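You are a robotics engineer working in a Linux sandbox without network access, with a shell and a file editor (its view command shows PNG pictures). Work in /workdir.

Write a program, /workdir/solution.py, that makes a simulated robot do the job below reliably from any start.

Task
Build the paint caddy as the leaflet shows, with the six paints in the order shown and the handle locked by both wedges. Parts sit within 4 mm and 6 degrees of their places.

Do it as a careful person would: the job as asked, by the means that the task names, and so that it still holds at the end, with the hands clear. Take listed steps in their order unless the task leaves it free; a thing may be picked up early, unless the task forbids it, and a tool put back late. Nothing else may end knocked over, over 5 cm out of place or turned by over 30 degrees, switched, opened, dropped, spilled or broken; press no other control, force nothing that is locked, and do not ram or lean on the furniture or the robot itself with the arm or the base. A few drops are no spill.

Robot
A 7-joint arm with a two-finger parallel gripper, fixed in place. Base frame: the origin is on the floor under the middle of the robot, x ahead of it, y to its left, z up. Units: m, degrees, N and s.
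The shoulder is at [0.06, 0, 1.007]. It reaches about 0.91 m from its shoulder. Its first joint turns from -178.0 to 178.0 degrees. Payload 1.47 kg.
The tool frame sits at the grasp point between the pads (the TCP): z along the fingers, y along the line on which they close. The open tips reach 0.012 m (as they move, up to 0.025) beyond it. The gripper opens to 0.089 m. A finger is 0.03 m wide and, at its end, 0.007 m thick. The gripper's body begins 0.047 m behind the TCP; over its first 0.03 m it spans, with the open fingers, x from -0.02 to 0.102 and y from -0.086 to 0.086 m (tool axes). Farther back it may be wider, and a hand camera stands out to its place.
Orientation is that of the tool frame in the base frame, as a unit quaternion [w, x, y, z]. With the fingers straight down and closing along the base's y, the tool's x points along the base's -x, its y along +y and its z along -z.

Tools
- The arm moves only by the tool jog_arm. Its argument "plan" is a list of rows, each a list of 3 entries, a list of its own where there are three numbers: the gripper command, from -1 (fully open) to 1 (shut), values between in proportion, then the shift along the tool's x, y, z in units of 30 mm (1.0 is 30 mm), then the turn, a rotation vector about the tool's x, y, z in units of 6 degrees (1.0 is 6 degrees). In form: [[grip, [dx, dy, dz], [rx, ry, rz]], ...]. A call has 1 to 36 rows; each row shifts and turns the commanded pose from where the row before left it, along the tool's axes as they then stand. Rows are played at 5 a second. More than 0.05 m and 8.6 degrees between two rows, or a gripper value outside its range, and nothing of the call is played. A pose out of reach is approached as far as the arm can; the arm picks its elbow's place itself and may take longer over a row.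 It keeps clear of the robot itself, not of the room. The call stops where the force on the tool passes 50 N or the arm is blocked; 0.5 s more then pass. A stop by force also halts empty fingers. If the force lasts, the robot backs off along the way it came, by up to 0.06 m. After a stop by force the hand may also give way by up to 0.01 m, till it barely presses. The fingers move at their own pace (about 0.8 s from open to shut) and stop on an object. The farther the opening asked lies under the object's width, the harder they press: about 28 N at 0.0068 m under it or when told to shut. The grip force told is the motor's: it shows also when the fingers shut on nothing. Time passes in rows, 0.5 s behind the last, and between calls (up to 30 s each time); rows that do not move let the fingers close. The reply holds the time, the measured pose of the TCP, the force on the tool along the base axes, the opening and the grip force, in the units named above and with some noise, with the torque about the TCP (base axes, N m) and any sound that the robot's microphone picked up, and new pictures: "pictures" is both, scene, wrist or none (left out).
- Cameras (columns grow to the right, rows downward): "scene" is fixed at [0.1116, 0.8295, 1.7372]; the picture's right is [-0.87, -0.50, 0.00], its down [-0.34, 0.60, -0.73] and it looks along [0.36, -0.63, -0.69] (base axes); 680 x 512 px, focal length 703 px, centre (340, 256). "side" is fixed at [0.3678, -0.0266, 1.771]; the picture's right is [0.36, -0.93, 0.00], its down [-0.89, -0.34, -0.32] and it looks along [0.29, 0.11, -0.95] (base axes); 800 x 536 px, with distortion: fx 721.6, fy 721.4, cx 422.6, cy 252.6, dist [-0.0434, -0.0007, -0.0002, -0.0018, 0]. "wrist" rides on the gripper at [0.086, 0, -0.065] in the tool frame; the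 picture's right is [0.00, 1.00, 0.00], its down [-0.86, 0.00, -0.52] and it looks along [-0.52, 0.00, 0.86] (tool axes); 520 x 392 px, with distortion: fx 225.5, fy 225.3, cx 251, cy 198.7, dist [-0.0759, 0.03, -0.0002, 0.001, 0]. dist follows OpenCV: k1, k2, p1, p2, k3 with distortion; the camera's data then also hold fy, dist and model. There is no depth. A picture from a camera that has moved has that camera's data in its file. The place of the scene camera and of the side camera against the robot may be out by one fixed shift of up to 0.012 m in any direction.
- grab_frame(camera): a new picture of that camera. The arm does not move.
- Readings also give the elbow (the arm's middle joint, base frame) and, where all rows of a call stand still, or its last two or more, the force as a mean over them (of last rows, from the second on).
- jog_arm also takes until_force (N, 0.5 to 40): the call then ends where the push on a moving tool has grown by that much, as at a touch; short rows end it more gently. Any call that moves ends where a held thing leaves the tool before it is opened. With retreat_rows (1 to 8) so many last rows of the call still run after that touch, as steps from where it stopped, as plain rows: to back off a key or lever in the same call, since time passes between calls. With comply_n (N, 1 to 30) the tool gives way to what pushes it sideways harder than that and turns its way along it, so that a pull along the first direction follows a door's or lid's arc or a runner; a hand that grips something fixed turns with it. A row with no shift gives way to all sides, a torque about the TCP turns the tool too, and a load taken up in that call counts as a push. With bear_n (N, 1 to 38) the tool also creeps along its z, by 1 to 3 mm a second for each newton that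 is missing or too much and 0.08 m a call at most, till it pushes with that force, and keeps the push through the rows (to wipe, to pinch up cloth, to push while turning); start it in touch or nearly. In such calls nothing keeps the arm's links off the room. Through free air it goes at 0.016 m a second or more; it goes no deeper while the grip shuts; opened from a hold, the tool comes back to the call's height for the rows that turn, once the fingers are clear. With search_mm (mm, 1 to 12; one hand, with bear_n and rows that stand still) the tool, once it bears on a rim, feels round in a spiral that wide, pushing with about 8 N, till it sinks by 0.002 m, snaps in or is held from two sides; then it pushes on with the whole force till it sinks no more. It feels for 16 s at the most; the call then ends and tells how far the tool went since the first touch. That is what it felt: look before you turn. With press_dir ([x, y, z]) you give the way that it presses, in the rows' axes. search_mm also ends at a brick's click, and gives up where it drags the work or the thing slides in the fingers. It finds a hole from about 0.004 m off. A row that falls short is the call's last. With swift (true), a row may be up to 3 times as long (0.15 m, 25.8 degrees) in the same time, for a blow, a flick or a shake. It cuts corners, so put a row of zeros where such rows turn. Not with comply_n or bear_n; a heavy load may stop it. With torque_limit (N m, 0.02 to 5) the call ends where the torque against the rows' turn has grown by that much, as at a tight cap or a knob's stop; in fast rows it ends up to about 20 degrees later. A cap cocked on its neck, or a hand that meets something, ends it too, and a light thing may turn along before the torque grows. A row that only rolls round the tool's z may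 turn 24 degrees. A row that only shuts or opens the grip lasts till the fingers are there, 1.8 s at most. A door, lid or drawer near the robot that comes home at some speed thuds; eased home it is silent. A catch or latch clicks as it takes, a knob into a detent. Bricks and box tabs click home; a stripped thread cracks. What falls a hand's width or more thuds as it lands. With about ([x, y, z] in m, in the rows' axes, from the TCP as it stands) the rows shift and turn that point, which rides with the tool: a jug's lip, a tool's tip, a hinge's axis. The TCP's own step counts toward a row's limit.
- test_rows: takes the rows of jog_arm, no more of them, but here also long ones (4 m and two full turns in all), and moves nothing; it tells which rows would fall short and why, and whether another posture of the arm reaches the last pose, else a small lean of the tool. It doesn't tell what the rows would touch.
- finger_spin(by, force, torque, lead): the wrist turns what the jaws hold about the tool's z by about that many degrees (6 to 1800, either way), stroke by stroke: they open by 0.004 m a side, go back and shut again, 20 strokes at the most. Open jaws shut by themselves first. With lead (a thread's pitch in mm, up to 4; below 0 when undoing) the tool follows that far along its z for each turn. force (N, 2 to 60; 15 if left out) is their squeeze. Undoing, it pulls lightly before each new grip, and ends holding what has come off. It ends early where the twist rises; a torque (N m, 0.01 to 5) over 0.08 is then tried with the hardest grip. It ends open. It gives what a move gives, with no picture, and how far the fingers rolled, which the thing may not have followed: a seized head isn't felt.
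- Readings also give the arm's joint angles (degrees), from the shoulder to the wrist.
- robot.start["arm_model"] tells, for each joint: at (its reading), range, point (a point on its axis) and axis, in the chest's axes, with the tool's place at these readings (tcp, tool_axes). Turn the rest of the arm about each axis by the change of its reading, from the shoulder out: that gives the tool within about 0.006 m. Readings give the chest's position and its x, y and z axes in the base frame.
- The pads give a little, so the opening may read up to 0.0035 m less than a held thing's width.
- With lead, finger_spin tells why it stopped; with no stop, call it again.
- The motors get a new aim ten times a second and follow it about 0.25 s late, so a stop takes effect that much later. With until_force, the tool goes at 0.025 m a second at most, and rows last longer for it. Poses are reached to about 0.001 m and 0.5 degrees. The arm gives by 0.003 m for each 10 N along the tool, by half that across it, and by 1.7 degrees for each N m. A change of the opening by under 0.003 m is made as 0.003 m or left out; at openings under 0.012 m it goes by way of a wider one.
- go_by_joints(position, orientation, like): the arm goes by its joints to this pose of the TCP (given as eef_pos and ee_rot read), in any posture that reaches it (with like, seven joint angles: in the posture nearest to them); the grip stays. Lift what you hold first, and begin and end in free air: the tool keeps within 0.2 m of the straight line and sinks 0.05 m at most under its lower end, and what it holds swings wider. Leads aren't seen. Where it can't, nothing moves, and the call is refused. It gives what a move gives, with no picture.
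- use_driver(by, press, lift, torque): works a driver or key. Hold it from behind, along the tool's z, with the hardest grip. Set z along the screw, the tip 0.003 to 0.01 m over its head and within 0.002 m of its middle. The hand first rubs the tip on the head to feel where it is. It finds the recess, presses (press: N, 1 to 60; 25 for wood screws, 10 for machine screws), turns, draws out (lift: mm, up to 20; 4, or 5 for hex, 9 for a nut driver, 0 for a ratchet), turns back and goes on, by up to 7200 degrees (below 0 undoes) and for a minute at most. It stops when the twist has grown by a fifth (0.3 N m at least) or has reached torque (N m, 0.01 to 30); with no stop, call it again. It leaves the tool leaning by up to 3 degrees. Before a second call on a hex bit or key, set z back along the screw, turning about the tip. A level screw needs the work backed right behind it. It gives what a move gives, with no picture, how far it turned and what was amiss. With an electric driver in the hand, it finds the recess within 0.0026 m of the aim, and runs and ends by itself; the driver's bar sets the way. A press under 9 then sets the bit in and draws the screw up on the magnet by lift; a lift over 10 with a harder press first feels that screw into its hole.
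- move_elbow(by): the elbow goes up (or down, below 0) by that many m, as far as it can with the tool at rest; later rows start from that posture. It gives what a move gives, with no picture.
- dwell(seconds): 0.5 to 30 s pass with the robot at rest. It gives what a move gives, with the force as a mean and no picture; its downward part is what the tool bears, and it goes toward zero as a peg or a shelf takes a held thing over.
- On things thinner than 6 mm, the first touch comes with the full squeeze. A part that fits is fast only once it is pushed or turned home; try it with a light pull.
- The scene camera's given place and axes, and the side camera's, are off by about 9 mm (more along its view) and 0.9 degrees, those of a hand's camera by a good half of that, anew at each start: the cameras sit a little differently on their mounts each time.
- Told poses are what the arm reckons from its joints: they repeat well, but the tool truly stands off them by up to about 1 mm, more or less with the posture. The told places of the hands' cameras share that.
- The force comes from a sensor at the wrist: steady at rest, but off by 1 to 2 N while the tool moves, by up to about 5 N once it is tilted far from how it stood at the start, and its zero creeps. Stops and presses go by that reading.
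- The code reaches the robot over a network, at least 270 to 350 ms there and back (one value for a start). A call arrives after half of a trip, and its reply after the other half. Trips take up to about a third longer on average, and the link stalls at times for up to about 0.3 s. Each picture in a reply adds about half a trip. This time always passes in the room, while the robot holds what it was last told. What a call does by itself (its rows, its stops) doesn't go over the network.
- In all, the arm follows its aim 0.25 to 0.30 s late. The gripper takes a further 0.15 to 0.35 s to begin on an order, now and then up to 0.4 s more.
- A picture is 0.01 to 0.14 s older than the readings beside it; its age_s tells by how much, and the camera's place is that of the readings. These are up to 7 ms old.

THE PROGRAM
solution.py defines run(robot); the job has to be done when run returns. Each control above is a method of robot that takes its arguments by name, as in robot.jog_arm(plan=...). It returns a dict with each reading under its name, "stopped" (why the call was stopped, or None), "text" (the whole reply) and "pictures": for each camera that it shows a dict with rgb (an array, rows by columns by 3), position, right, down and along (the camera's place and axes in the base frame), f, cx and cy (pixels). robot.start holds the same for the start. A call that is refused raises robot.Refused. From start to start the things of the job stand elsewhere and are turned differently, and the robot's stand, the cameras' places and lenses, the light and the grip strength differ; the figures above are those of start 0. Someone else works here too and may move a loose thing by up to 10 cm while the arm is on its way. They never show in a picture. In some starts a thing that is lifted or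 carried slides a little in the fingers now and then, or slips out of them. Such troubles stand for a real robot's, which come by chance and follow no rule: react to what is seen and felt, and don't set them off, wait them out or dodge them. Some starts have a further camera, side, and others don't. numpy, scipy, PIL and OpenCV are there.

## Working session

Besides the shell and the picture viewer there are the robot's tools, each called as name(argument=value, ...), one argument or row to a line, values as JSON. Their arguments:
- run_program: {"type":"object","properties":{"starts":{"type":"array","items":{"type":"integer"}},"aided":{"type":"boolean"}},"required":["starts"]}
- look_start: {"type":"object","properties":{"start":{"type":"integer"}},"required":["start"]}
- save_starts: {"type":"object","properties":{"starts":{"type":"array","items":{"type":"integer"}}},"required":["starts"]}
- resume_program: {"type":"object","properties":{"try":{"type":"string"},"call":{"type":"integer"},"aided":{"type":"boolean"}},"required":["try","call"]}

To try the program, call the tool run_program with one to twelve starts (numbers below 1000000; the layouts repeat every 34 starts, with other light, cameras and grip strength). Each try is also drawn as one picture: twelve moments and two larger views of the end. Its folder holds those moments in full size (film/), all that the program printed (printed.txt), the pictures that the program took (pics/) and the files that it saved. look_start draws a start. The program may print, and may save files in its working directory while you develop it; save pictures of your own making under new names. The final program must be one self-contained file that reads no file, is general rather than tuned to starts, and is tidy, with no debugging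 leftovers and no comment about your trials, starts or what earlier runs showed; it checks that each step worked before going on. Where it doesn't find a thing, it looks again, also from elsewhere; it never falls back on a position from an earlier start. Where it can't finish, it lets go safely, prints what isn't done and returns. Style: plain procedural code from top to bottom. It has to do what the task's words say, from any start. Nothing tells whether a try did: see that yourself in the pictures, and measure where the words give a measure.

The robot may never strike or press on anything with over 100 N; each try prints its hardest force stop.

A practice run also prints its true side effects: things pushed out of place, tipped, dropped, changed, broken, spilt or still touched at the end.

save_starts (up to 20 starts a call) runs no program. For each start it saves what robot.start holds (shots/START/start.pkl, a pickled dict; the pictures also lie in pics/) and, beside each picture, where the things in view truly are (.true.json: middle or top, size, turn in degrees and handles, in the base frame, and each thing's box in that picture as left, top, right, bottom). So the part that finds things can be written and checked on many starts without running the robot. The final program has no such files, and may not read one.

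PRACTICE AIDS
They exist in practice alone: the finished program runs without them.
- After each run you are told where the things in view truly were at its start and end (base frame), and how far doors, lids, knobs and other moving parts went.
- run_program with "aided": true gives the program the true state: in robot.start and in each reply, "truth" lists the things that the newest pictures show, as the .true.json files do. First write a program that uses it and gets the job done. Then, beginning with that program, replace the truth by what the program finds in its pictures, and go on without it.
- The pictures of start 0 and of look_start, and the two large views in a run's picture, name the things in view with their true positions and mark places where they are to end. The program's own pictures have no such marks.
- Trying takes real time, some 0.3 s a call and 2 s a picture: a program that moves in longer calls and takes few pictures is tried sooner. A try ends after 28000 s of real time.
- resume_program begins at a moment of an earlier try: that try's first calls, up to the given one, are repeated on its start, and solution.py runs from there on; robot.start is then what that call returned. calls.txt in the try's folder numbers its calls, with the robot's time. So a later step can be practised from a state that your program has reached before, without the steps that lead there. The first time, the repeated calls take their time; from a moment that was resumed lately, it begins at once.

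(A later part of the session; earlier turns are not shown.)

```bash
cd /workdir; cat > lg.sh <<'E'
#!/bin/bash
# lg.sh run from to [filter]
awk -v a=$2 -v b=$3 '{n=substr($1,2)+0; if(n>=a && n<=b) print}' runs/$1/log.txt | sed -E 's/ +/ /g; s/\[ /[/g; s/ \]/]/g' | grep -v "${4:-zzzz}" | cut -c1-175
E
chmod +x lg.sh; ./lg.sh 022_start13 85 122; echo; ./lg.sh 022_start19 150 166 | head -30
```

```text
#85 t218 move ok [-13.87 252.13 19.07 -0. -0.02 -0.05] err [0.65 0.2 0.03 0. -0. -0.1] F [0.1, 0.0, -0.1] [-0.02, 0.0, 0.03]
#86 t222 move STOP [-13.37 251.92 -0.63 -0. -0.02 -0.05] err [0.42 0.7 0.11 0. -0. -0.1] F [0.2, 0.4, 0.3] [-0.05, -0.01, 0.02]
#88 t226 --- step
#88 t226 TAKE divider tool [0. -23. 44. 127.28 127.28 0.] w 6 26 slack 0.0 att [0.01 0. 90.07]
#94 t236 truth caddy divider [-13.19 251.95 25.26] -90.0 0
#94 t236 fit divider [0.22 0.59 0.1 -0. -0. 0.03] sup 0.93 [-13.88 252.08 -0.05 -0. 0. -0.11]
#94 t236 fit divider [0.22 -0.11 0.1 -0. -0. 0.03] sup 0.93 [-13.88 252.08 -0.05 -0. 0. -0.11]
#96 t243 move ok [-13.68 228.46 43.16 0.12 0.13 89.95] err [-0.62 0.24 0.79 0.16 -0.01 -0.06] F [-0.1, 0.1, 0.2] [-0.03, -0.02, 0.03]
#97 t244 fit divider [0.27 -1.47 0.17 0. -0. -0.02] sup 0.93 [-13.61 250.61 0.02 -0. -0. -0.13]
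#97 t244 fit divider [0.27 1.19 0.14 0. -0. -0.02] sup 0.92 [-13.61 250.47 -0.02 -0. -0. -0.13]
#99 t247 shut 6.0 28.0 [0.0, 0.0, 0.1]
#101 t267 move ok [-0.45 -0.05 78.61 -0.16 0. 29.69] err [0.3 -0.5 -0.8 0.05 -0.16 0.31] F [-0.4, -0.1, -0.1] [0.01, -0.05, 0.03]
#102 t268 HELD truth-est [5.73 -0.57 18.34] yaw -60.0 tilt 0 est [-0.07 0.03 29.69]
#102 t268 hold [-0.71 -0.09 14.26 0.11 -0.34 -0.05] sup 0.95 slid 14.3 turned 0.4 SLID
#102 t268 fit base [0.2 -0.04 0.16 -0. -0. -0.02] sup 0.89 board 0.63
#103 t271 move STOP [-4.52 0.48 66.88 -0.1 0.64 11.15] err [0.77 -3.4 0.27 0.63 0.1 -0.3] F [-2.2, -0.3, -0.3] [-0.03, 0.0, 0.26]
#104 t272 move ok [-7.78 0.89 75.48 0.06 1.29 11.15] err [0.81 -2.5 -0.47 0.63 0.23 0.] F [-0.2, 0.2, 0.0] [-0.06, -0.03, 0.02]
#105 t274 truth caddy side [-46.32 2.09 34.29] -91.0 0
#105 t274 HELD truth-est [6.84 0.56 4.14] yaw -79.0 tilt 1 est [0.09 1.31 11.19]
#105 t274 hold [-0. 0.04 0. 0.08 -0. -0.06] sup 0.93 slid 14.3 turned 0.4 SLID
#105 t274 fit base [0.29 1.17 0.2 -0. -0. -1.15] sup 0.86 board 0.95
#106 t275 move STOP [-8.1 -0.11 73.13 0.04 1.38 10.73] err [0.58 -1.83 0.36 0.45 0.11 -0.02] F [-3.2, -1.1, 0.6] [0.08, 0.03, 0.37]
#107 t277 move ok [-3.05 1.99 68.4 0.47 0.52 -0.06] err [1.41 -2.43 -0.22 0.52 0.47 0.06] F [-3.9, 0.6, 1.9] [0.26, 0.21, 0.45]
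#108 t278 truth caddy side [-37.72 6.14 61.25] -94.0 16
#108 t278 truth caddy side [52.4 -0.35 35.26] -94.0 16
#108 t278 HELD truth-est [7.16 -0.99 -9.54] yaw -91.0 tilt 3 est [0.48 0.62 -0.13]
#108 t278 truth caddy base [21.37 1.14 99.25] -94.0 16
#108 t278 hold [2.05 -0.42 -14.42 0.09 -3.08 -0.27] sup 0.93 slid 12.9 turned 3.4 SLID
#108 t278 fit base [1.07 0.63 0.07 -0. -0. 0.26] sup 0.26 board 0.86
#109 t282 move ok [-0.92 1.28 64.06 0.15 -0.02 -0.22] err [1.18 -1.03 -0.93 -0.03 0.15 0.22] F [-4.0, 0.2, 2.3] [0.26, 0.13, 0.47]
#110 t284 move STOP [-0.68 1.7 59.82 0.07 -0.27 0.02] err [1.63 -0.95 0.05 -0.27 0.07 -0.03] F [-2.9, 0.7, 0.8] [0.12, 0.03, 0.32]
#111 t286 move ok [1.1 -0.68 67.16 -0.33 -0.49 -0.8] err [-0.39 0.29 0.69 -0.54 -0.33 0.77] F [-1.4, 1.1, -0.6] [-0.02, 0.01, 0.17]
#112 t287 truth caddy side [-41.87 13.65 64.38] -100.0 18
#112 t287 truth caddy side [46.32 -1.27 35.39] -100.0 18
#112 t287 HELD truth-est [8.86 0.3 -2.63] yaw -92.0 tilt 13 est [-0.29 -0.35 -0.71]
#112 t287 truth caddy base [18.26 3.39 100.38] -100.0 18
#112 t287 hold [-3.11 0.16 2.69 -0.12 11.89 0.2] sup 0.96 slid 15.4 turned 8.5 SLID
#112 t287 NOTE divider: it has turned in the fingers
#112 t287 --- step
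#112 t287 PUT divider [-91.43 8.49 -0.07 0. 0. 0.77] att [-8.48 -0.12 89.87]
#113 t299 move STOP [-63.95 5.22 84.99 11.56 -0.77 -1.06] err [0.49 0.82 -0.32 -0.35 -0.19 0.59] F [-0.2, -0.1, -0.3] [-0.02, -0.04, 0.02]
#114 t301 move ok [-62.84 5.25 98.26 11.48 -0.89 -1.54] err [0.2 0.81 -1.28 -0.1 -0.08 0.48] F [0.0, -0.1, -0.4] [-0.01, 0.0, 0.02]
#115 t302 truth caddy side [-52.88 14.51 44.38] -100.0 4
#115 t302 truth caddy side [39.32 -1.36 37.39] -100.0 4
#115 t302 HELD truth-est [8.01 0.25 0.72] yaw -92.0 tilt 11 est [11.53 -0.81 -1.58]
#115 t302 truth caddy base [-3.76 5.12 93.38] -100.0 4
#115 t302 hold [0.03 0.01 0. 0.04 -0. 0.18] sup 0.83 slid 15.4 turned 8.5 SLID
#115 t302 NOTE divider: it met something on its way
#115 t302 --- step
#115 t302 PUT divider [-91.43 8.49 -0.07 0. 0. 0.77] att [-8.48 -0.16 90.05]
#116 t304 move STOP [-63. 5.06 82.4 11.16 -0.87 -1.89] err [0.13 0.1 -0.48 -0.1 -0.39 0.38] F [-0.3, 0.3, -0.3] [-0.06, -0.04, 0.02]
#117 t306 move ok [-61.82 5.26 96.2 11.16 -1.06 -2.36] err [0.32 0.82 -1.78 -0.17 0. 0.48] F [-0.2, -0.1, -0.3] [-0.02, -0.03, 0.02]
#118 t307 HELD truth-est [7.93 0.34 2.42] yaw -93.0 tilt 7 est [11.15 -1. -2.35]
#118 t307 hold [1.43 -0.05 -0.01 -0.1 -5.02 -0.04] sup 0.93 slid 15.2 turned 3.5 SLID
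#118 t307 NOTE divider: it met something on its way
#118 t307 --- step
#118 t307 PUT divider [-91.43 8.49 -0.07 0. 0. 0.77] att [-3.46 -0.06 90.01]
#119 t310 move STOP [-61.46 3.21 76.13 5.73 -1.14 -2.45] err [0.52 0.72 0.36 -0.21 -0.4 0.32] F [-0.3, 0.2, 0.3] [-0.06, -0.05, 0.01]
#120 t311 move ok [-60.11 3.13 87.13 5.25 -1.49 -3.] err [0.41 0.76 0.83 -0.35 -0.48 0.56] F [-0.1, -0.2, -0.5] [0.01, -0.02, 0.01]
#121 t312 HELD truth-est [7.54 0.52 1.14] yaw -94.0 tilt 6 est [5.34 -1.46 -2.94]
#121 t312 hold [0.01 -0.01 0. 0.06 -0. -0.02] sup 0.91 slid 15.2 turned 3.5 SLID
#121 t312 NOTE divider: it met something on its way
#121 t312 --- step
#121 t312 PUT divider [-91.43 8.49 -0.07 0. 0. 0.77] att [-3.45 -0.11 89.99]
#122 t315 move STOP [-64.2 3.42 75.55 5.49 -1.82 -2.65] err [0.97 -0.37 -3.83 -0.58 -0.03 -0.02] F [0.4, 0.7, 1.0] [-0.03, -0.08, 0.04]

#150 t380 move ok [34.36 -227.73 25.55 0.11 -0.12 41.2] err [0.09 0.45 -0.49 0.06 0.15 0.05] F [0.0, 0.3, -0.1] [-0.05, -0.01, 0.01]
#151 t381 fit deck [0.03 -0.18 0.16 0. 0. -0.07] sup 0.80 [34.14 -254.63 10.05 0. 0. 0.18]
#151 t381 fit deck [0.03 -0.18 0.16 0. 0. -0.07] sup 0.80 [34.14 -254.63 10.05 0. 0. 0.18]
#153 t385 shut 48.8 26.9 [0.0, 0.2, -0.1]
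#155 t404 move ok [0.8 -0.81 192.53 -0.04 -0.03 0.2] err [-0. 1.06 0.49 -0.05 0. -0.2] F [0.1, 0.1, -0.7] [0.0, -0.01, 0.01]
#156 t405 HELD truth-est [0.44 0.57 3.7] yaw -91.0 tilt 0 est [-0.02 0.07 0.23]
#156 t405 hold [0.37 0.06 4.79 0.11 0. 0.47] sup 0.76 slid 4.8 turned 0.5 SLID
#157 t409 move ok [-0.14 -0.13 182.81 0.01 0.15 -0.27] err [-0.06 0.13 0.18 0.1 -0.11 0.27] F [0.0, 0.1, -0.6] [-0.02, -0.01, 0.01]
#158 t410 HELD truth-est [0.5 0.34 -0.83] yaw -91.0 tilt 0 est [0.07 0.11 -0.24]
#158 t410 hold [0.05 0.02 -0. 0.08 0. 0.04] sup 0.78 slid 4.8 turned 0.5 SLID
#159 t413 move ok [0.46 -0.65 177.25 -0.07 -0.1 0.05] err [-0.11 0.74 -0.22 -0.12 0.03 -0.05] F [0.2, 0.2, -0.6] [-0.04, 0.02, 0.02]
#160 t417 move ok [0.41 -0.03 159.82 -0. 0.05 0.05] err [0.28 0.29 0.18 0.03 -0.04 -0.05] F [0.1, 0.0, -0.6] [0.0, 0.01, 0.01]
#161 t424 move ok [0.72 -0.84 64.52 -0. 0.05 0.05] err [-0.02 1.11 -0.51 0.03 -0.04 -0.05] F [0.0, 0.2, -0.5] [-0.03, 0.0, 0.02]
#162 t427 move STOP [0.84 -0.68 60.27 -0.11 0.01 0.05] err [0.19 1.02 0.01 -0.08 -0.08 -0.05] F [-0.1, 0.1, 1.0] [-0.01, 0.09, 0.01]
#166 t433 truth bottle deck [0.61 -1.16 63.82] -90.0 0
#166 t433 fit base [-3.61 -0.29 0.06 0. 0. -0.4] sup 0.99 board 0.88
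#166 t433 fit deck [-0.17 0.26 0.32 -0.04 0.14 -0.06] sup 0.90 [4.28 -0.1 60.26 -0.05 0.14 0.4]
#166 t433 fit deck [-0.01 -0. 0.33 -0. 0. -0.] sup 0.90 [4.27 -0.1 60.27 -0. 0. 0.39]
#166 t433 --- step
#166 t433 NOTE deck: there is no way to stand it up
#166 t433 --- step
#166 t433 NOTE deck: there is no way to stand it up
#166 t433 --- step
#166 t433 NOTE deck: there is no way to stand it up
#166 t433 --- step
#166 t433 NOTE deck: there is no way to stand it up
#166 t433 --- step
#166 t433 NOTE deck: there is no way to stand it up
#166 t433 --- step
#166 t433 NOTE deck: there is no way to stand it up
```

```bash
cd /workdir && ./lg.sh 022_start31 350 425 "fit base\|fit deck\|move ok"; echo; ./lg.sh 022_start16 28 46 | head -14
```

```text
#350 t896 HELD truth-est [-3.99 0.17 -0.18] yaw -90.0 tilt 0 est [-0.13 -0.02 0.11]
#350 t896 hold [-0. -0.09 -0. -0.01 0. -0.04] sup 0.76 slid 0.1 turned 0.0 
#355 t905 truth caddy handle [-0.19 4.38 156.52] -90.0 0
#355 t905 fit handle [-0.21 -2.86 1.48 -0.18 0.02 -0.06] sup 0.74 [-0.14 -3.88 151.4 -0.18 0.02 -0.05]
#355 t905 fit handle [-0.07 -0.2 0.1 0. 0. 0.] sup 0.72 [-0.21 -4.08 150.02 0. 0. -0.04]
#355 t905 --- step
#355 t905 TAKE handle tool [0. 0. 19. 127.28 -127.28 -0.] w 18 36 slack 0.0 att [-0. 0. -89.69]
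#359 t910 fit handle [0.16 0.26 0.11 -0. 0. 0.03] sup 0.76 [-0.05 -3.82 150.02 0. 0. -0.02]
#359 t910 fit handle [0.04 -0.85 0.12 0. 0. 0.05] sup 0.82 [-0.11 2.76 150.03 0. 0. 0.]
#362 t916 fit handle [0.08 0.53 0.26 -0. 0. 0.03] sup 0.86 [0.03 -3.29 150.17 0. 0. 0.01]
#362 t916 fit handle [0.04 0.07 0.29 -0. 0. 0.02] sup 0.95 [0.04 3.25 150.2 0. 0. -0.]
#364 t919 shut 18.2 28.3 [0.5, 0.3, -0.2]
#366 t921 HELD truth-est [-6.71 -0.03 0.06] yaw -90.0 tilt 0 est [-0.12 -0.07 -0.]
#366 t921 hold [-0.04 -0.1 -0. -0. 0. -0.01] sup 0.80 slid 0.1 turned 0.0 
#371 t929 fit handle [0.01 -0.85 0.41 -0.62 0.03 0.07] sup 0.69 [0.29 -1.4 150.38 -0.62 0.03 0.09]
#371 t929 fit handle [-0.02 0.04 -0.03 -0. 0. -0.03] sup 0.68 [0.28 -1.36 149.94 0. 0. 0.06]
#371 t929 --- step
#371 t929 ===== left wedge
#371 t929 --- step
#371 t929 TAKE left wedge tool [0. 0. 64.5 180. 0. 0.] w 6 24 slack 0.0 att [0. 0. -0.19]
#375 t938 truth lanyard peg [-58.34 716.94 23.53] -90.0 0
#375 t938 fit left wedge [0.75 -0.54 -0.03 -0. -0. -0.32] sup 0.76 [-133. 290.04 1.94 0. -0. -0.83]
#375 t938 fit left wedge [0.77 0.13 -0.02 -0. -0. -2.1] sup 0.83 [-132.98 290.03 1.95 0. -0. -0.61]
#378 t944 fit left wedge [0.77 0.3 0.05 0. 0. -0.03] sup 0.80 [-132.23 290.32 2.02 0. 0. -0.85]
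#378 t944 fit left wedge [0.11 0.25 0.06 0. 0. -1.77] sup 0.78 [-132.2 290.29 2.04 0. 0. -0.59]
#380 t947 shut 5.9 26.7 [0.1, 0.1, -0.8]
#383 t967 HELD truth-est [-1.07 0.41 -1.27] yaw -90.0 tilt 0 est [0.04 0.02 0.06]
#383 t967 hold [-0.05 0.41 -0. -0.05 -0. 0.] sup 0.57 slid 0.4 turned 0.0 
#383 t967 fit handle [-0.29 -0.41 -0.06 0. -0. 0.09] sup 0.81 [-0.01 -1.78 149.89 0. -0. 0.15]
#383 t967 NOTE left wedge: the handle has slid in its windows
#383 t967 ===== handle
#383 t967 --- step
#383 t967 PUT left wedge [-133.69 290.04 1.95 0. -0. -0.36] att [0.04 -0. -0.02]
#386 t987 HELD truth-est [-0.82 -0.81 -0.77] yaw -90.0 tilt 0 est [-0.02 0.02 -0.46]
#386 t987 hold [-0.1 0.16 -0. -0.01 -0. 0.] sup 0.58 slid 0.6 turned 0.1 
#386 t987 fit work board [-0.11 -0.26 -0.01 -0. 0. -0.05] sup 0.97 [-45.63 -0.78 -0.06 -0. -0. -0.41]
#388 t992 move STOP [-133.74 290.27 24.81 -0.06 0. -0.41] err [-0.05 -0.3 0.02 -0.06 -0. 0.05] F [0.2, -0.1, 0.0] [-0.05, 0.07, 0.02]
#390 t994 HELD truth-est [-0.63 -0.98 -0.87] yaw -90.0 tilt 0 est [-0.05 0.01 -0.41]
#390 t994 hold [-0.13 -0.03 -0. 0.01 -0. 0.] sup 0.52 slid 0.6 turned 0.1 
#390 t994 fit work board [-0.11 0.09 0.02 0. 0. 0.02] sup 0.92 [-45.62 -0.43 -0.04 0. 0. -0.34]
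#393 t1004 move STOP [-133.65 289.95 1.69 -0.05 0. -0.43] err [0.04 0.03 0.01 -0.05 -0. 0.07] F [0.7, 0.0, 0.4] [-0.05, 0.11, 0.02]
#395 t1008 --- step
#395 t1008 TAKE handle tool [0. 0. 19. 127.28 -127.28 -0.] w 18 36 slack 0.0 att [-0. 0. -89.54]
#401 t1018 fit handle [0.77 -0.06 -0.05 -0. 0. -0.13] sup 0.70 [0.76 -1.84 149.9 -0. -0. 0.02]
#401 t1018 fit handle [0.03 -0.71 0.02 -0. 0. -0.17] sup 0.83 [0.76 5.21 149.96 -0. -0. -0.02]
#404 t1024 fit handle [-0.18 0.58 0.25 0. 0. 0.03] sup 0.84 [0.58 -1.26 150.2 0. -0. 0.05]
#404 t1024 fit handle [-0.15 0.1 0.29 -0. 0. 0.02] sup 0.92 [0.6 -3.14 150.24 -0. -0. 0.04]
#406 t1027 shut 18.2 27.1 [-0.4, 0.2, -0.2]
#408 t1029 HELD truth-est [-7.05 0.14 -0.25] yaw -90.0 tilt 0 est [-0.04 0.06 0.09]
#408 t1029 hold [-0.29 -0.01 -0. -0. 0. -0.15] sup 0.83 slid 0.3 turned 0.1 
#413 t1037 fit handle [0.24 -2.36 0.82 -0.47 0.02 -0.18] sup 0.78 [0.22 -2.64 150.82 -0.47 0.02 -0.35]
#413 t1037 fit handle [-0.05 -0.02 0.02 -0. 0. 0.02] sup 0.79 [0.16 -2.66 150.02 0. -0. -0.34]
#413 t1037 --- step
#413 t1037 TAKE handle tool [0. 0. 19. 127.28 -127.28 -0.] w 18 36 slack 0.0 att [-0. 0. -90.02]
#417 t1044 fit handle [-0.19 0.17 0.08 -0. 0. 0.02] sup 0.73 [-0.03 -2.49 150.07 0. -0. -0.32]
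#417 t1044 fit handle [-0.19 0.17 0.08 -0. 0. 0.02] sup 0.73 [-0.03 -2.49 150.07 0. -0. -0.32]
#420 t1050 fit handle [-0.09 0.05 0.31 -0. 0. 0.06] sup 0.92 [-0.12 -2.44 150.31 0. -0. -0.26]
#420 t1050 fit handle [-0.09 0.05 0.31 -0. 0. 0.06] sup 0.92 [-0.12 -2.44 150.31 0. -0. -0.26]
#422 t1053 shut 17.5 27.3 [0.2, 0.2, 0.0]
#424 t1056 HELD truth-est [-8.23 -0.67 -0.18] yaw -90.0 tilt 0 est [-0.05 -0.12 -0.33]
#424 t1056 hold [0.01 -0.13 -0. -0.01 0. -0.09] sup 0.83 slid 0.1 turned 0.1 

#28 t75 fit front side [0.08 0.02 0.23 0. 0. 0.02] sup 0.98 [-44.78 255.58 0.09 0. 0.01 -0.02]
#28 t75 fit front side [0.08 0.06 0.22 0. 0. 0.02] sup 0.92 [-44.77 256.33 0.08 0. 0.01 -0.02]
#30 t78 shut 5.9 25.6 [0.5, 0.1, 0.3]
#31 t82 STOPPED stopped in row 9: the held thing left the tool; the commanded pose is now the measured one [24.7, 40.4, 3.5, 83.3, -2.7, 56.4, -61.2]
#31 t82 NOTE front side: it slipped out of the fingers
#31 t82 --- step
#36 t92 truth caddy side [-85.06 231.89 3.44] -90.0 90
#46 t111 fit work board [-0.26 -0.19 0.04 0. -0. -0.02] sup 0.94 [-45.39 -0.04 -0.1 0. 0.01 -0.01]
#46 t111 fit base [0.1 0.11 0.1 -0. -0. -0.03] sup 0.87 board 0.94
#46 t111 SPOT front side True 12s sup 0.95
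#46 t111 SETTLED mid [-85.11 231.97 4.34] rot [128.71 0.49 -125.61] slant 91 height None
#46 t111 --- step
#46 t111 NOTE front side: there is no way to stand it up
#46 t111 --- step
```

```bash
cd /workdir && wc -l src/*.py && cat src/a_geom.py src/b_see.py
```

```text
  219 src/a_geom.py
  285 src/b_see.py
  138 src/c_move.py
  109 src/c_route.py
  297 src/d_find.py
  291 src/e_take.py
  253 src/f_build.py
 1592 total
"""Builds the paint caddy: sides and divider, deck, six paints, handle, two wedges.

Lengths are in mm and angles in degrees; a pose is a 4 x 4 matrix in the robot's base frame.
A part's own frame lies under its middle, with y along its length and z up.
Parts are found by fitting their edges to pictures of the wrist camera, carried low, and put in
by feel. A part that has moved or fallen is looked for, stood up again and taken afresh.
"""
from functools import cache
from itertools import islice, product
from types import SimpleNamespace

import cv2
import numpy as np
from scipy.ndimage import maximum_filter1d
from scipy.optimize import linear_sum_assignment
from scipy.sparse import coo_matrix
from scipy.sparse.csgraph import dijkstra
from scipy.spatial.transform import Rotation


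class Trouble(Exception):
    """A step did not work."""


# ---------------------------------------------------------------- poses

inv = np.linalg.inv
norm = np.linalg.norm


def pose(x=0.0, y=0.0, z=0.0, rx=0.0, ry=0.0, rz=0.0):
    """A shift, with a turn given as a rotation vector."""
    matrix = np.eye(4)
    matrix[:3, :3] = Rotation.from_rotvec([rx, ry, rz], degrees=True).as_matrix()
    matrix[:3, 3] = x, y, z
    return matrix


def between(a, b):
    """The six numbers of the pose that leads from a to b, in a's axes."""
    step = inv(a) @ b
    return np.r_[step[:3, 3], Rotation.from_matrix(step[:3, :3]).as_rotvec(degrees=True)]


def apart(a, b):
    """How far two poses differ, counting a degree as 2 mm."""
    step = between(a, b)
    return np.hypot(norm(step[:3]), 2 * norm(step[3:]))


def apply(matrix, points):
    return np.asarray(points) @ matrix[:3, :3].T + matrix[:3, 3]


def about(point, rx=0.0, ry=0.0, rz=0.0):
    """A turn about a point."""
    return pose(*point, rx, ry, rz) @ pose(*np.negative(point))


def hand(x=0.0, y=0.0, z=0.0, side=0.0):
    """The tool pointing down, with its camera standing out toward the azimuth `side`."""
    return pose(x, y, z, rz=side) @ pose(rx=180)


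def slant(direction):
    """The angle between a unit vector and the upright."""
    return np.degrees(np.arccos(np.clip(direction[2], -1, 1)))


# ---------------------------------------------------------------- the kit

def polyline(corners, spacing=4.0):
    """Points along a line through the corners, each with its direction: rows of six numbers."""
    rows = []
    for a, b in zip(np.array(corners[:-1], float), np.array(corners[1:], float)):
        count = max(2, round(norm(b - a) / spacing))
        margin = min(1.5 / norm(b - a), 0.25)
        for t in np.linspace(margin, 1 - margin, count):
            rows.append(np.r_[a + t * (b - a), (b - a) / norm(b - a)])
    return np.array(rows)


def level(z, corners, spacing=4.0):
    return polyline([(x, y, z) for x, y in corners], spacing)


def upright(x, y, low, high):
    return polyline([(x, y, low), (x, y, high)], 7.0)


def ring(x, y, z, radius, count=20):
    angle = (np.arange(count) + 0.5) * 2 * np.pi / count
    cos, sin = np.cos(angle), np.sin(angle)
    return np.c_[x + radius * cos, y + radius * sin, z + 0 * cos, -sin, cos, 0 * cos]


def skin_of(boxes, spacing=2.5):
    """Points all over the faces of boxes, each of which is given by two corners."""
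    faces = []
    for low, high in boxes:
        ticks = [np.linspace(a, b, int((b - a) / spacing) + 2) for a, b in zip(low, high)]
        for axis in range(3):
            face = [line[[0, -1]] if k == axis else line for k, line in enumerate(ticks)]
            faces.append(np.stack(np.meshgrid(*face), axis=-1).reshape(-1, 3))
    return np.vstack(faces)


def shape(edges, boxes, face, whole=(), turns=(0, 180), flips=(0,)):
    """A shape from the edges, solid boxes and face points of its quarter at x, y >= 0.

    turns and flips: the angles about z and y by which it comes to look the same."""
    signs = [np.array([sx, sy, 1.0]) for sx in (-1, 1) for sy in (-1, 1)]
    boxes = np.unique([np.sort(np.array(box) * s, axis=0) for s in signs for box in boxes], axis=0)
    middle = np.array([0, 0, boxes[:, 1, 2].max() / 2])
    return SimpleNamespace(
        edges=np.vstack([line * np.r_[s, s] for s in signs for line in edges] + list(whole)),
        face=np.vstack([np.array(face) * s for s in signs]), boxes=boxes, skin=skin_of(boxes),
        middle=middle, twins=[about(middle, ry=flip) @ pose(rz=turn)
                              for flip in flips for turn in turns])


def board_shape():
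    """The work board with its rails, pegs, stands and the jig."""
    blocks = ([(x + side, 255, 3.5, 65, 12) for x in (0, 55, 110) for side in (-7, 7)]
              + [(78, y, 42, 4, 10) for y in (-228, -282)] + [(-95, y, 18, 6, 10) for y in (-70, 70)]
              + [(-90, y, 15, 12, 26) for y in (215, 290)] + [(x, 0, 6, 57, 8) for x in (-17, 107)]
              + [(45, y, 33, 6, 8) for y in (-102, 102)] + [(0, 0, 150, 380, 0)])
    corners = np.array([(1, 1), (1, -1), (-1, -1), (-1, 1), (1, 1)])
    boxes = np.array([[(x - dx, y - dy, -4), (x + dx, y + dy, top)] for x, y, dx, dy, top in blocks])
    return SimpleNamespace(
        edges=np.vstack([level(top, corners * (dx, dy) + (x, y), 16) for x, y, dx, dy, top in blocks]),
        boxes=boxes[:-1], skin=skin_of(boxes))


BOARD = board_shape()
BASE = shape(
    [level(60, [(24, 95), (55, 95), (55, 80), (50.2, 80), (50.2, 85.8), (43.8, 85.8), (43.8, 80),
                (3.2, 80)]),
     level(9, [(55, 0), (55, 78)], 7), level(9, [(6, 80), (42, 80)], 7)]
    + [upright(x, 80, 12, 58) for x in (3.2, 43.8, 50.2, 55)] + [upright(55, 95, 12, 58)]
    + [upright(21.8, y, 66, 162) for y in (86, 95)]
    + [level(174, [(0, y), (10, y)]) for y in (86, 95)]
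    + [polyline([(0, y, 150), (9.3, y, 150), (9.3, y, 164), (0, y, 164)]) for y in (86, 95)],
    [[(-55, -95, 0), (55, 95, 9)], [(3.2, 80, 0), (43.8, 95, 60)], [(50.2, 80, 0), (55, 95, 60)],
     [(-55, 85.8, 0), (55, 95, 60)], [(-21.8, 86, 0), (21.8, 95, 150)],
     [(9.3, 86, 0), (21.8, 95, 168)], [(-16, 86, 164), (16, 95, 174)]],
    [(x, 90, 60) for x in (30, 38, 46)] + [(5, 90, 174)])
PANEL = shape(
    [level(z, [(3, 0), (3, 84)], 6) for z in (0, 50.2)]
    + [level(z, [(0, 85), (2.5, 85)]) for z in (0, 50.2)] + [upright(3, 85, 4, 48)],
    [[(-3, -85, 0), (3, 85, 50.2)]], [(0, y, z) for y in range(20, 80, 15) for z in (10, 25, 40)],
    flips=(0, 180))
HEART = shape([polyline([(3, 0, 12), (3, 14.3, 27.5)], 2), polyline([(3, 5, 38), (3, 0, 33.5)], 2)],
              PANEL.boxes, PANEL.face)
DECK = shape(
    [level(z, [(55, 0), (55, 95), (22.5, 95), (22.5, 85.5), (0, 85.5)], 5) for z in (0, 6)],
    [[(-55, -85.5, 0), (55, 85.5, 6)], [(22.5, -95, 0), (55, 95, 6)]],
    [(x, y, 6) for x in (0, 48) for y in (27, 78)],
    [ring(x, y, z, 18) for x in (-23.5, 23.5) for y in (-54, 0, 54) for z in (0, 6)],
    flips=(0, 180))
PAINT = shape(
    [], [[(-x, -y, 0), (x, y, 72)] for x, y in ((16.5, 7), (13, 13), (7, 16.5))]
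    + [[(-x, -y, 70), (x, y, 100)] for x, y in ((12.5, 7), (7, 12.5))],
    [(3, 3, 100), (14, 5, 70), (5, 14, 70), (11, 11, 55)],
    [ring(0, 0, 100, 12.75), ring(0, 0, 100, 8.7, 16)], turns=range(0, 360, 15))
HANDLE = shape(
    [line for z in (0, 12) for line in (
        level(z, [(8.9, 0), (8.9, 108)], 6), level(z, [(0, 113.9), (5, 113.9)], 2),
        level(z, [(0, 95.6), (4.85, 95.6), (4.85, 103.1), (0, 103.1)]))],
    [[(-8.9, -113.9, 0), (8.9, 113.9, 12)]], [(3, y, 6) for y in range(20, 90, 15)], flips=(0, 180))
WEDGE = shape(
    [level(54, [(0, 3), (9, 3)], 2), level(54, [(10.8, 0), (10.8, 2.5)]),
     polyline([(10.8, 3, 26), (10.8, 3, 52)]), level(24, [(4.5, 3), (9.5, 3)], 2),
     polyline([(0, 3, 0), (2.7, 3, 0), (4.1, 3, 12), (4.1, 3, 24)])],
    [[(-10.8, -3, 24), (10.8, 3, 54)], [(-3.5, -3, 0), (3.5, 3, 25)]],
    [(x, 0, z) for x in (2, 6) for z in (30, 39, 48)] + [(1, 0, 14)])
LEAFLET = skin_of([[(x, -300, z - 5), (x + 40, 300, z)]
                   for x, z in ((175, 60), (205, 120), (235, 180), (265, 240))], 4)

HUES = {'red': 355, 'orange': 30, 'yellow': 53, 'green': 150, 'blue': 218, 'purple': 277,
        'pink': 327, 'wood': 45}


def part(name, form, colour, rack=None, seat=None):
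    """A thing, with its place on the board at the start (rack) and its place in the base (seat).

    height: over the board while it stands level, else None. hold: its pose on the tool while it
    is held. lost: its pose is no more than a guess. views: those in which it was last spotted."""
    return SimpleNamespace(name=name, shape=form, colour=colour, rack=rack, seat=seat, pose=None,
                           height=0.0 if rack is None else rack[2, 3], hold=None, views=[],
                           lost=False, done=False)


board = part('work board', BOARD, 'wood')
base = part('base', BASE, 'white', pose(45, 0, 0))
panels = [part('front side', PANEL, 'pink', pose(0, 255, 0), pose(-47, 0, 9)),
          part('back side', PANEL, 'pink', pose(55, 255, 0), pose(47, 0, 9)),
          part('divider', PANEL, 'wood', pose(110, 255, 0), pose(0, 0, 9))]
deck = part('deck', DECK, 'wood', pose(78, -255, 10), pose(0, 0, 60))
paints = [part(colour + ' paint', PAINT, colour, seat=pose(x, y, 9))
          for x, row in ((23.5, ('green', 'blue', 'purple')), (-23.5, ('red', 'orange', 'yellow')))
          for y, colour in zip((54, 0, -54), row)]
handle = part('handle', HANDLE, 'black', pose(-95, 0, 10), pose(0, 0, 150))
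wedges = [part('left wedge', WEDGE, 'pink', pose(-90, 290, 2), pose(0, 99.3, 138)),
          part('right wedge', WEDGE, 'pink', pose(-90, 215, 2), pose(0, -99.3, 138))]
STEPS = panels + [deck] + paints + [handle] + wedges
THINGS = [board, base] + STEPS
RACKED = [thing for thing in THINGS if thing.rack is not None]
KIT = SimpleNamespace(
    edges=np.vstack([BOARD.edges[BOARD.edges[:, 2] == 0]] + [
        thing.shape.edges[thing.shape.edges[:, 2] > 2][::3] + np.r_[thing.rack[:3, 3], 0, 0, 0]
        for thing in RACKED]),
    boxes=np.vstack([BOARD.boxes] + [thing.shape.boxes + thing.rack[:3, 3] for thing in RACKED]))

# tool: the measured pose of the TCP. aim: its commanded pose. lens: the camera's pose on the tool.
arm = SimpleNamespace(robot=None, shoulder=None, tool=None, aim=None, grip=-1.0, gap=0.0,
                      lens=None, mounts=[], held=None, width=0.0, first_hold=None)


# ---------------------------------------------------------------- seeing

PADS = pose(z=15)    # where the pads bear on a part, in the tool frame

# How far off the six numbers of a part's pose may be. For a held part they are in the tool's axes.
STANDING = (5, 5, 0.4, 1e-3, 1e-3, 3)
FALLEN = (5, 5, 5, 5, 5, 5)
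HELD = (0.5, 0.5, 0.02, 0.2, 0.02, 0.3)
SLID = (0.3, 0.5, 2, 0.2, 0.02, 0.3)
TURNED = (0.3, 0.5, 2, 0.2, 2, 0.3)


def camera(view):
    return view.tool @ arm.lens


def pose_in(view, thing):
    """Where the thing is in this view; a held thing rides with the tool."""
    return thing.pose if thing.hold is None else view.tool @ thing.hold


def pivot_of(thing):
    """The frame, within the thing, in which the steps of a fit are taken."""
    return np.eye(4) if thing.hold is None else inv(thing.hold) @ PADS


def pixels(view, local):
    """Projects points that are given in the camera's frame."""
    depth = np.maximum(local[..., 2], 1.0)
    x, y = local[..., 0] / depth, local[..., 1] / depth
    r = np.minimum(x * x + y * y, 4.0)
    k1, k2, p1, p2, k3 = view.dist
    gain = 1 + r * (k1 + r * (k2 + r * k3))
    bent = np.stack([x * gain + 2 * p1 * x * y + p2 * (r + 2 * x * x),
                     y * gain + 2 * p2 * x * y + p1 * (r + 2 * y * y)], axis=-1)
    return bent * view.focal + view.centre


def sample(view, places):
    """The colours at a two-dimensional array of pixel places."""
    return cv2.remap(view.image, places.astype(np.float32), None, cv2.INTER_LINEAR,
                     borderMode=cv2.BORDER_REPLICATE)


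def fingertip(gap):
    """How far the finger tips reach beyond the TCP."""
    return np.interp(gap, [0, 30, 52, 66, 89], [25, 24.2, 22.2, 19.3, 12])


def hand_boxes(gap, rim=0.0):
    """Finger tips, pads, links and knuckles, then palm, wrist, side box, camera and its stalk."""
    tip, half = fingertip(gap), gap / 2
    steps = ((8, tip - 14, tip), (14, tip - 45, tip - 9), (18, -40, tip - 39), (27, -45, tip - 47),
             (39, -70, -30), (np.interp(gap, [25, 89], [53, 44]), -85, -35))
    boxes = [[(-15.5, half, back), (15.5, half + out, front)] for out, back, front in steps]
    boxes += [[(-30, 0, -150), (30, 50, -47)], [(-42, 0, -280), (42, 42, -150)],
              [(-58, 0, -116), (-30, 20, -79)], [(70, 0, -92), (103, 20, -61)],
              [(30, 0, -135), (90, 8, -85)]]
    boxes = np.array(boxes) + [[-rim], [rim]]
    return np.array([np.sort(box * [1, s, 1], axis=0) for box in boxes for s in (-1, 1)])


def shaded(eye, points, frame, boxes):
    """Which points the boxes, given in that frame, hide from the eye."""
    points = apply(inv(frame), points)[:, None]
    rays = apply(inv(frame), eye) - points + 1e-9
    a, b = (boxes[:, 0] + 0.1 - points) / rays, (boxes[:, 1] - 0.1 - points) / rays
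    enter, leave = np.minimum(a, b).max(axis=2), np.maximum(a, b).min(axis=2)
    return ((leave > np.maximum(enter, 0)) & (enter < 1)).any(axis=1)


def in_sight(view, points, skip=None, things=THINGS):
    """Which points lie in the picture, hidden neither by the hand nor by a known thing."""
    local = apply(inv(camera(view)), points)
    places = pixels(view, local)
    size = np.array(view.image.shape[1::-1])
    seen = (local[:, 2] > 20) & (places > 5).all(axis=1) & (places < size - 6).all(axis=1)
    eye = camera(view)[:3, 3]
    seen[seen] = ~shaded(eye, points[seen], view.tool, hand_boxes(view.gap, 1.2)[:14])
    for thing in things:
        if thing.pose is not None and not thing.lost and thing is not skip:
            seen[seen] = ~shaded(eye, points[seen], pose_in(view, thing), thing.shape.boxes)
    return seen


def edges_from(form, eye):
    """A shape's edges as seen from there. A bottle shows its flanks and the near side of its ends."""
    if form is not PAINT:
        return form.edges
    azimuth, distance = np.arctan2(eye[1], eye[0]), np.hypot(eye[0], eye[1])
    lines = [form.edges] if eye[2] > 115 else []
    if distance < 45:
        return np.vstack(lines + [np.zeros((0, 6))])
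    for end in [ring(0, 0, 1, 16.5, 32)] + ([] if lines else [ring(0, 0, 100, 12.75)]):
        lines.append(end[end[:, :2] @ eye[:2] > 6 * distance])
    for radius, low, high in ((17, 5, 64), (12.75, 82, 97)):
        for sign in (-1, 1):
            angle = azimuth + sign * np.arccos(radius / distance)
            lines.append(upright(radius * np.cos(angle), radius * np.sin(angle), low, high))
    return np.vstack(lines)


def visible_edges(view, thing):
    """The thing's edge points that this view should show, in the thing's frame."""
    frame = pose_in(view, thing)
    edges = edges_from(thing.shape, apply(inv(frame), camera(view)[:3, 3]))
    skip = thing if thing.shape is PAINT else None
    return edges[in_sight(view, apply(frame, edges[:, :3]), skip)]


def hue_gap(hue, colour):
    return abs((hue - HUES[colour] + 180) % 360 - 180)


def tinted(image, colour):
    """Which pixels have that colour."""
    hue, saturation, brightness = cv2.split(cv2.cvtColor(image / 255, cv2.COLOR_RGB2HSV))
    if colour == 'black':
        return brightness < 0.35
    if colour == 'pink':
        return (hue_gap(hue, colour) < 38) & (saturation > 0.08)
    if colour == 'wood':
        return (hue_gap(hue, colour) < 18) & (saturation > 0.12) & (brightness > 0.9)
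    return (hue_gap(hue, colour) < 18) & (saturation > (0.68 if colour == 'orange' else 0.45))


def match_edges(view, thing, radius):
    """Looks across each edge of the thing for the picture's edge, within so many pixels.

    Gives the misses in pixels, their slopes against a step of the thing and against a step of
    the camera, and the number of points that were tried."""
    edges = visible_edges(view, thing)
    frame = inv(camera(view)) @ pose_in(view, thing)
    local = apply(frame, edges[:, :3])
    place = pixels(view, local)
    along = pixels(view, local + edges[:, 3:] @ frame[:3, :3].T) - place
    keep = norm(along, axis=1) > 0.15
    if not keep.any():
        return np.zeros(0), np.zeros((0, 6)), np.zeros((0, 6)), 0
    edges, local, place, along = edges[keep], local[keep], place[keep], along[keep]
    along /= norm(along, axis=1)[:, None]
    across = along[:, ::-1] * [-1, 1]
    steps = np.arange(-radius - 1, radius + 1.01, 0.5)
    line = place[:, None] + steps[:, None] * across[:, None]
    profile = sum(sample(view, line + shift * along[:, None]) for shift in (-1, 0, 1)) / 3
    rise = norm(profile[:, 2:] - profile[:, :-2], axis=2)
    left, middle, right = rise[:, :-2], rise[:, 1:-1], rise[:, 2:]
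    peaks = ((middle >= left) & (middle > right) & (middle > 7)) * np.sqrt(middle)
    peaks *= np.exp(-(steps[2:-2] / radius) ** 2)
    if thing.colour in ('pink', 'black'):
        peaks *= maximum_filter1d(tinted(profile, thing.colour), 9)[:, 2:-2]
    best = np.arange(len(edges)), peaks.argmax(axis=1)
    bend = np.minimum(left[best] - 2 * middle[best] + right[best], -1e-6)
    miss = steps[2:-2][best[1]] + 0.25 * (left[best] - right[best]) / bend
    slope = np.stack([((pixels(view, local + 0.01 * axis) - place) * across).sum(axis=1) / 0.01
                      for axis in np.eye(3)], axis=1)
    pivot = frame @ pivot_of(thing)
    own = slope @ pivot[:3, :3]
    by_thing = np.c_[own, np.radians(np.cross(apply(inv(pivot), local), own))]
    by_camera = -np.c_[slope, np.radians(np.cross(local, slope))]
    found = peaks[best] > 0
    return miss[found], by_thing[found], by_camera[found], len(edges)


def fit(things, views, spread=STANDING, radii=(3, 2, 1.5, 1.5), lens_spread=(1e-6,) * 6):
    """Moves the things, and the camera if asked, until their edges lie on those in the views.

    spread: how far each of the six numbers of a pose is expected to be off."""
    stiffness = np.r_[np.tile(spread, len(things)), lens_spread] ** -2.0
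    drift = np.zeros(len(stiffness))
    for radius in radii:
        misses, slopes = [], []
        for index, thing in enumerate(things):
            for view in views:
                miss, by_thing, by_camera, _ = match_edges(view, thing, radius)
                slope = np.zeros((len(miss), len(stiffness)))
                slope[:, 6 * index:6 * index + 6], slope[:, -6:] = by_thing, by_camera
                misses.append(miss)
                slopes.append(slope)
        miss, slope = np.concatenate(misses), np.vstack(slopes)
        step = np.zeros(len(stiffness))
        for _ in range(6):
            weight = 1.5 / (1 + ((miss - slope @ step) / (radius / 4)) ** 2)
            step = np.linalg.solve(slope.T @ (weight[:, None] * slope) + np.diag(stiffness),
                                   slope.T @ (weight * miss) - stiffness * drift)
        drift += step
        for thing, change in zip(things, step.reshape(-1, 6)):
            if thing.hold is None:
                thing.pose = thing.pose @ pose(*change)
            else:
                thing.hold = PADS @ pose(*change) @ inv(PADS) @ thing.hold
        arm.lens = arm.lens @ pose(*step[-6:])


def measure(thing, views, spread=STANDING):
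    """Fits a thing that stands level at its known height over the board."""
    thing.pose = standing(thing.pose, thing.height)
    fit([thing], views, spread)


def standing(place, height):
    """The pose, set level at a height over the board."""
    x, y, _, _, _, turn = between(board.pose, place)
    return board.pose @ pose(x, y, height, rz=turn)


def support(thing, views):
    """The share of the thing's visible edge points that the views show."""
    matches = [match_edges(view, thing, 1.5) for view in views]
    hits = sum((np.abs(match[0]) < 0.9).sum() for match in matches)
    return hits / max(sum(match[3] for match in matches), 12)


def colour_of(thing, views):
    """Hue, saturation and brightness of the thing's faces, or None if none is in sight."""
    colours = []
    for view in views:
        points = apply(pose_in(view, thing), thing.shape.face)
        points = points[in_sight(view, points, thing)]
        if len(points):
            colours.extend(sample(view, pixels(view, apply(inv(camera(view)), points))[None])[0])
    if not colours:
        return None
    hsv = cv2.cvtColor(np.array([colours], np.float32) / 255, cv2.COLOR_RGB2HSV)[0]
    weight = hsv[:, 1] ** 3 * np.where(hsv[:, 2] > 0.97, 0.2, 1.0)
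    hue = np.degrees(np.angle(weight @ np.exp(1j * np.radians(hsv[:, 0]))))
    return hue % 360, np.percentile(hsv[:, 1], 70), np.median(hsv[:, 2])


def has_its_colour(thing, views):
    colour = colour_of(thing, views)
    if colour is None:
        return False
    hue, saturation, brightness = colour
    if thing.colour == 'black':
        return brightness < 0.45
    if thing.colour == 'white':
        return saturation < 0.3 and brightness > 0.5
    if thing.shape is PAINT:
        nearest = min(paints, key=lambda paint: hue_gap(hue, paint.colour))
        return saturation > 0.3 and nearest is thing
    return brightness > 0.3 and hue_gap(hue, thing.colour) < 38


def edge_field(view, xs, ys, z):
    """The picture's edges laid on the plane at height z, as twice their angle on the unit circle."""
    grid = np.stack(np.broadcast_arrays(xs[None, :], ys[:, None], z), axis=-1)
    flat = sample(view, pixels(view, apply(inv(camera(view)), grid)))
    seen = in_sight(view, grid[::3, ::3].reshape(-1, 3), things=())
    seen = seen.reshape(grid[::3, ::3].shape[:2]).repeat(3, 0).repeat(3, 1)[:len(ys), :len(xs)]
    rise = (cv2.Sobel(flat, -1, 1, 0) + 1j * cv2.Sobel(flat, -1, 0, 1)) / 8
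    return seen * (rise ** 2).sum(axis=2) / ((np.abs(rise) ** 2).sum(axis=2) + 60)


def candidates(form, views, guess, reach, turns=(0,), cell=1.0, count=1, lowest=0):
    """The poses, shifted from the guess by up to `reach` and turned about the upright, at which
    the shape's level edges fit the views best. Gives pairs of score and pose."""
    edges = np.c_[form.edges[:, :3] @ guess[:3, :3].T, form.edges[:, 3:] @ guess[:3, :3].T]
    edges = edges[(np.abs(edges[:, 5]) < 0.3) & (edges[:, 2] >= lowest)]
    heights = np.round(edges[:, 2])
    margin = int(norm(edges[:, :2], axis=1).max() / cell) + 2
    nx, ny = (np.broadcast_to(reach, 2) / cell).astype(int)
    xs = guess[0, 3] + cell * np.arange(-nx - margin, nx + margin + 1)
    ys = guess[1, 3] + cell * np.arange(-ny - margin, ny + margin + 1)
    fields = {z: sum(edge_field(view, xs, ys, guess[2, 3] + z) for view in views)
              for z in set(heights)}
    scores = np.zeros((len(turns), 2 * ny + 1, 2 * nx + 1))
    for score, turn in zip(scores, turns):
        spin = np.exp(1j * np.radians(turn))
        for (x, y, _, dx, dy, _), z in zip(edges, heights):
            place = (x + 1j * y) * spin / cell
            i, j = margin + round(place.imag), margin + round(place.real)
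            facing = -np.conj((dx + 1j * dy) * spin) ** 2
            score += (fields[z][i:i + 2 * ny + 1, j:j + 2 * nx + 1] * facing).real
    found = []
    for _ in range(count):
        k, i, j = np.unravel_index(scores.argmax(), scores.shape)
        new = pose(rz=turns[k]) @ guess
        new[:3, 3] = guess[:3, 3] + [(j - nx) * cell, (i - ny) * cell, 0]
        found.append((scores[k, i, j] / len(edges) / len(views), new))
        near = int(12 / cell)
        scores[:, max(i - near, 0):i + near + 1, max(j - near, 0):j + near + 1] = -np.inf
    return found
```

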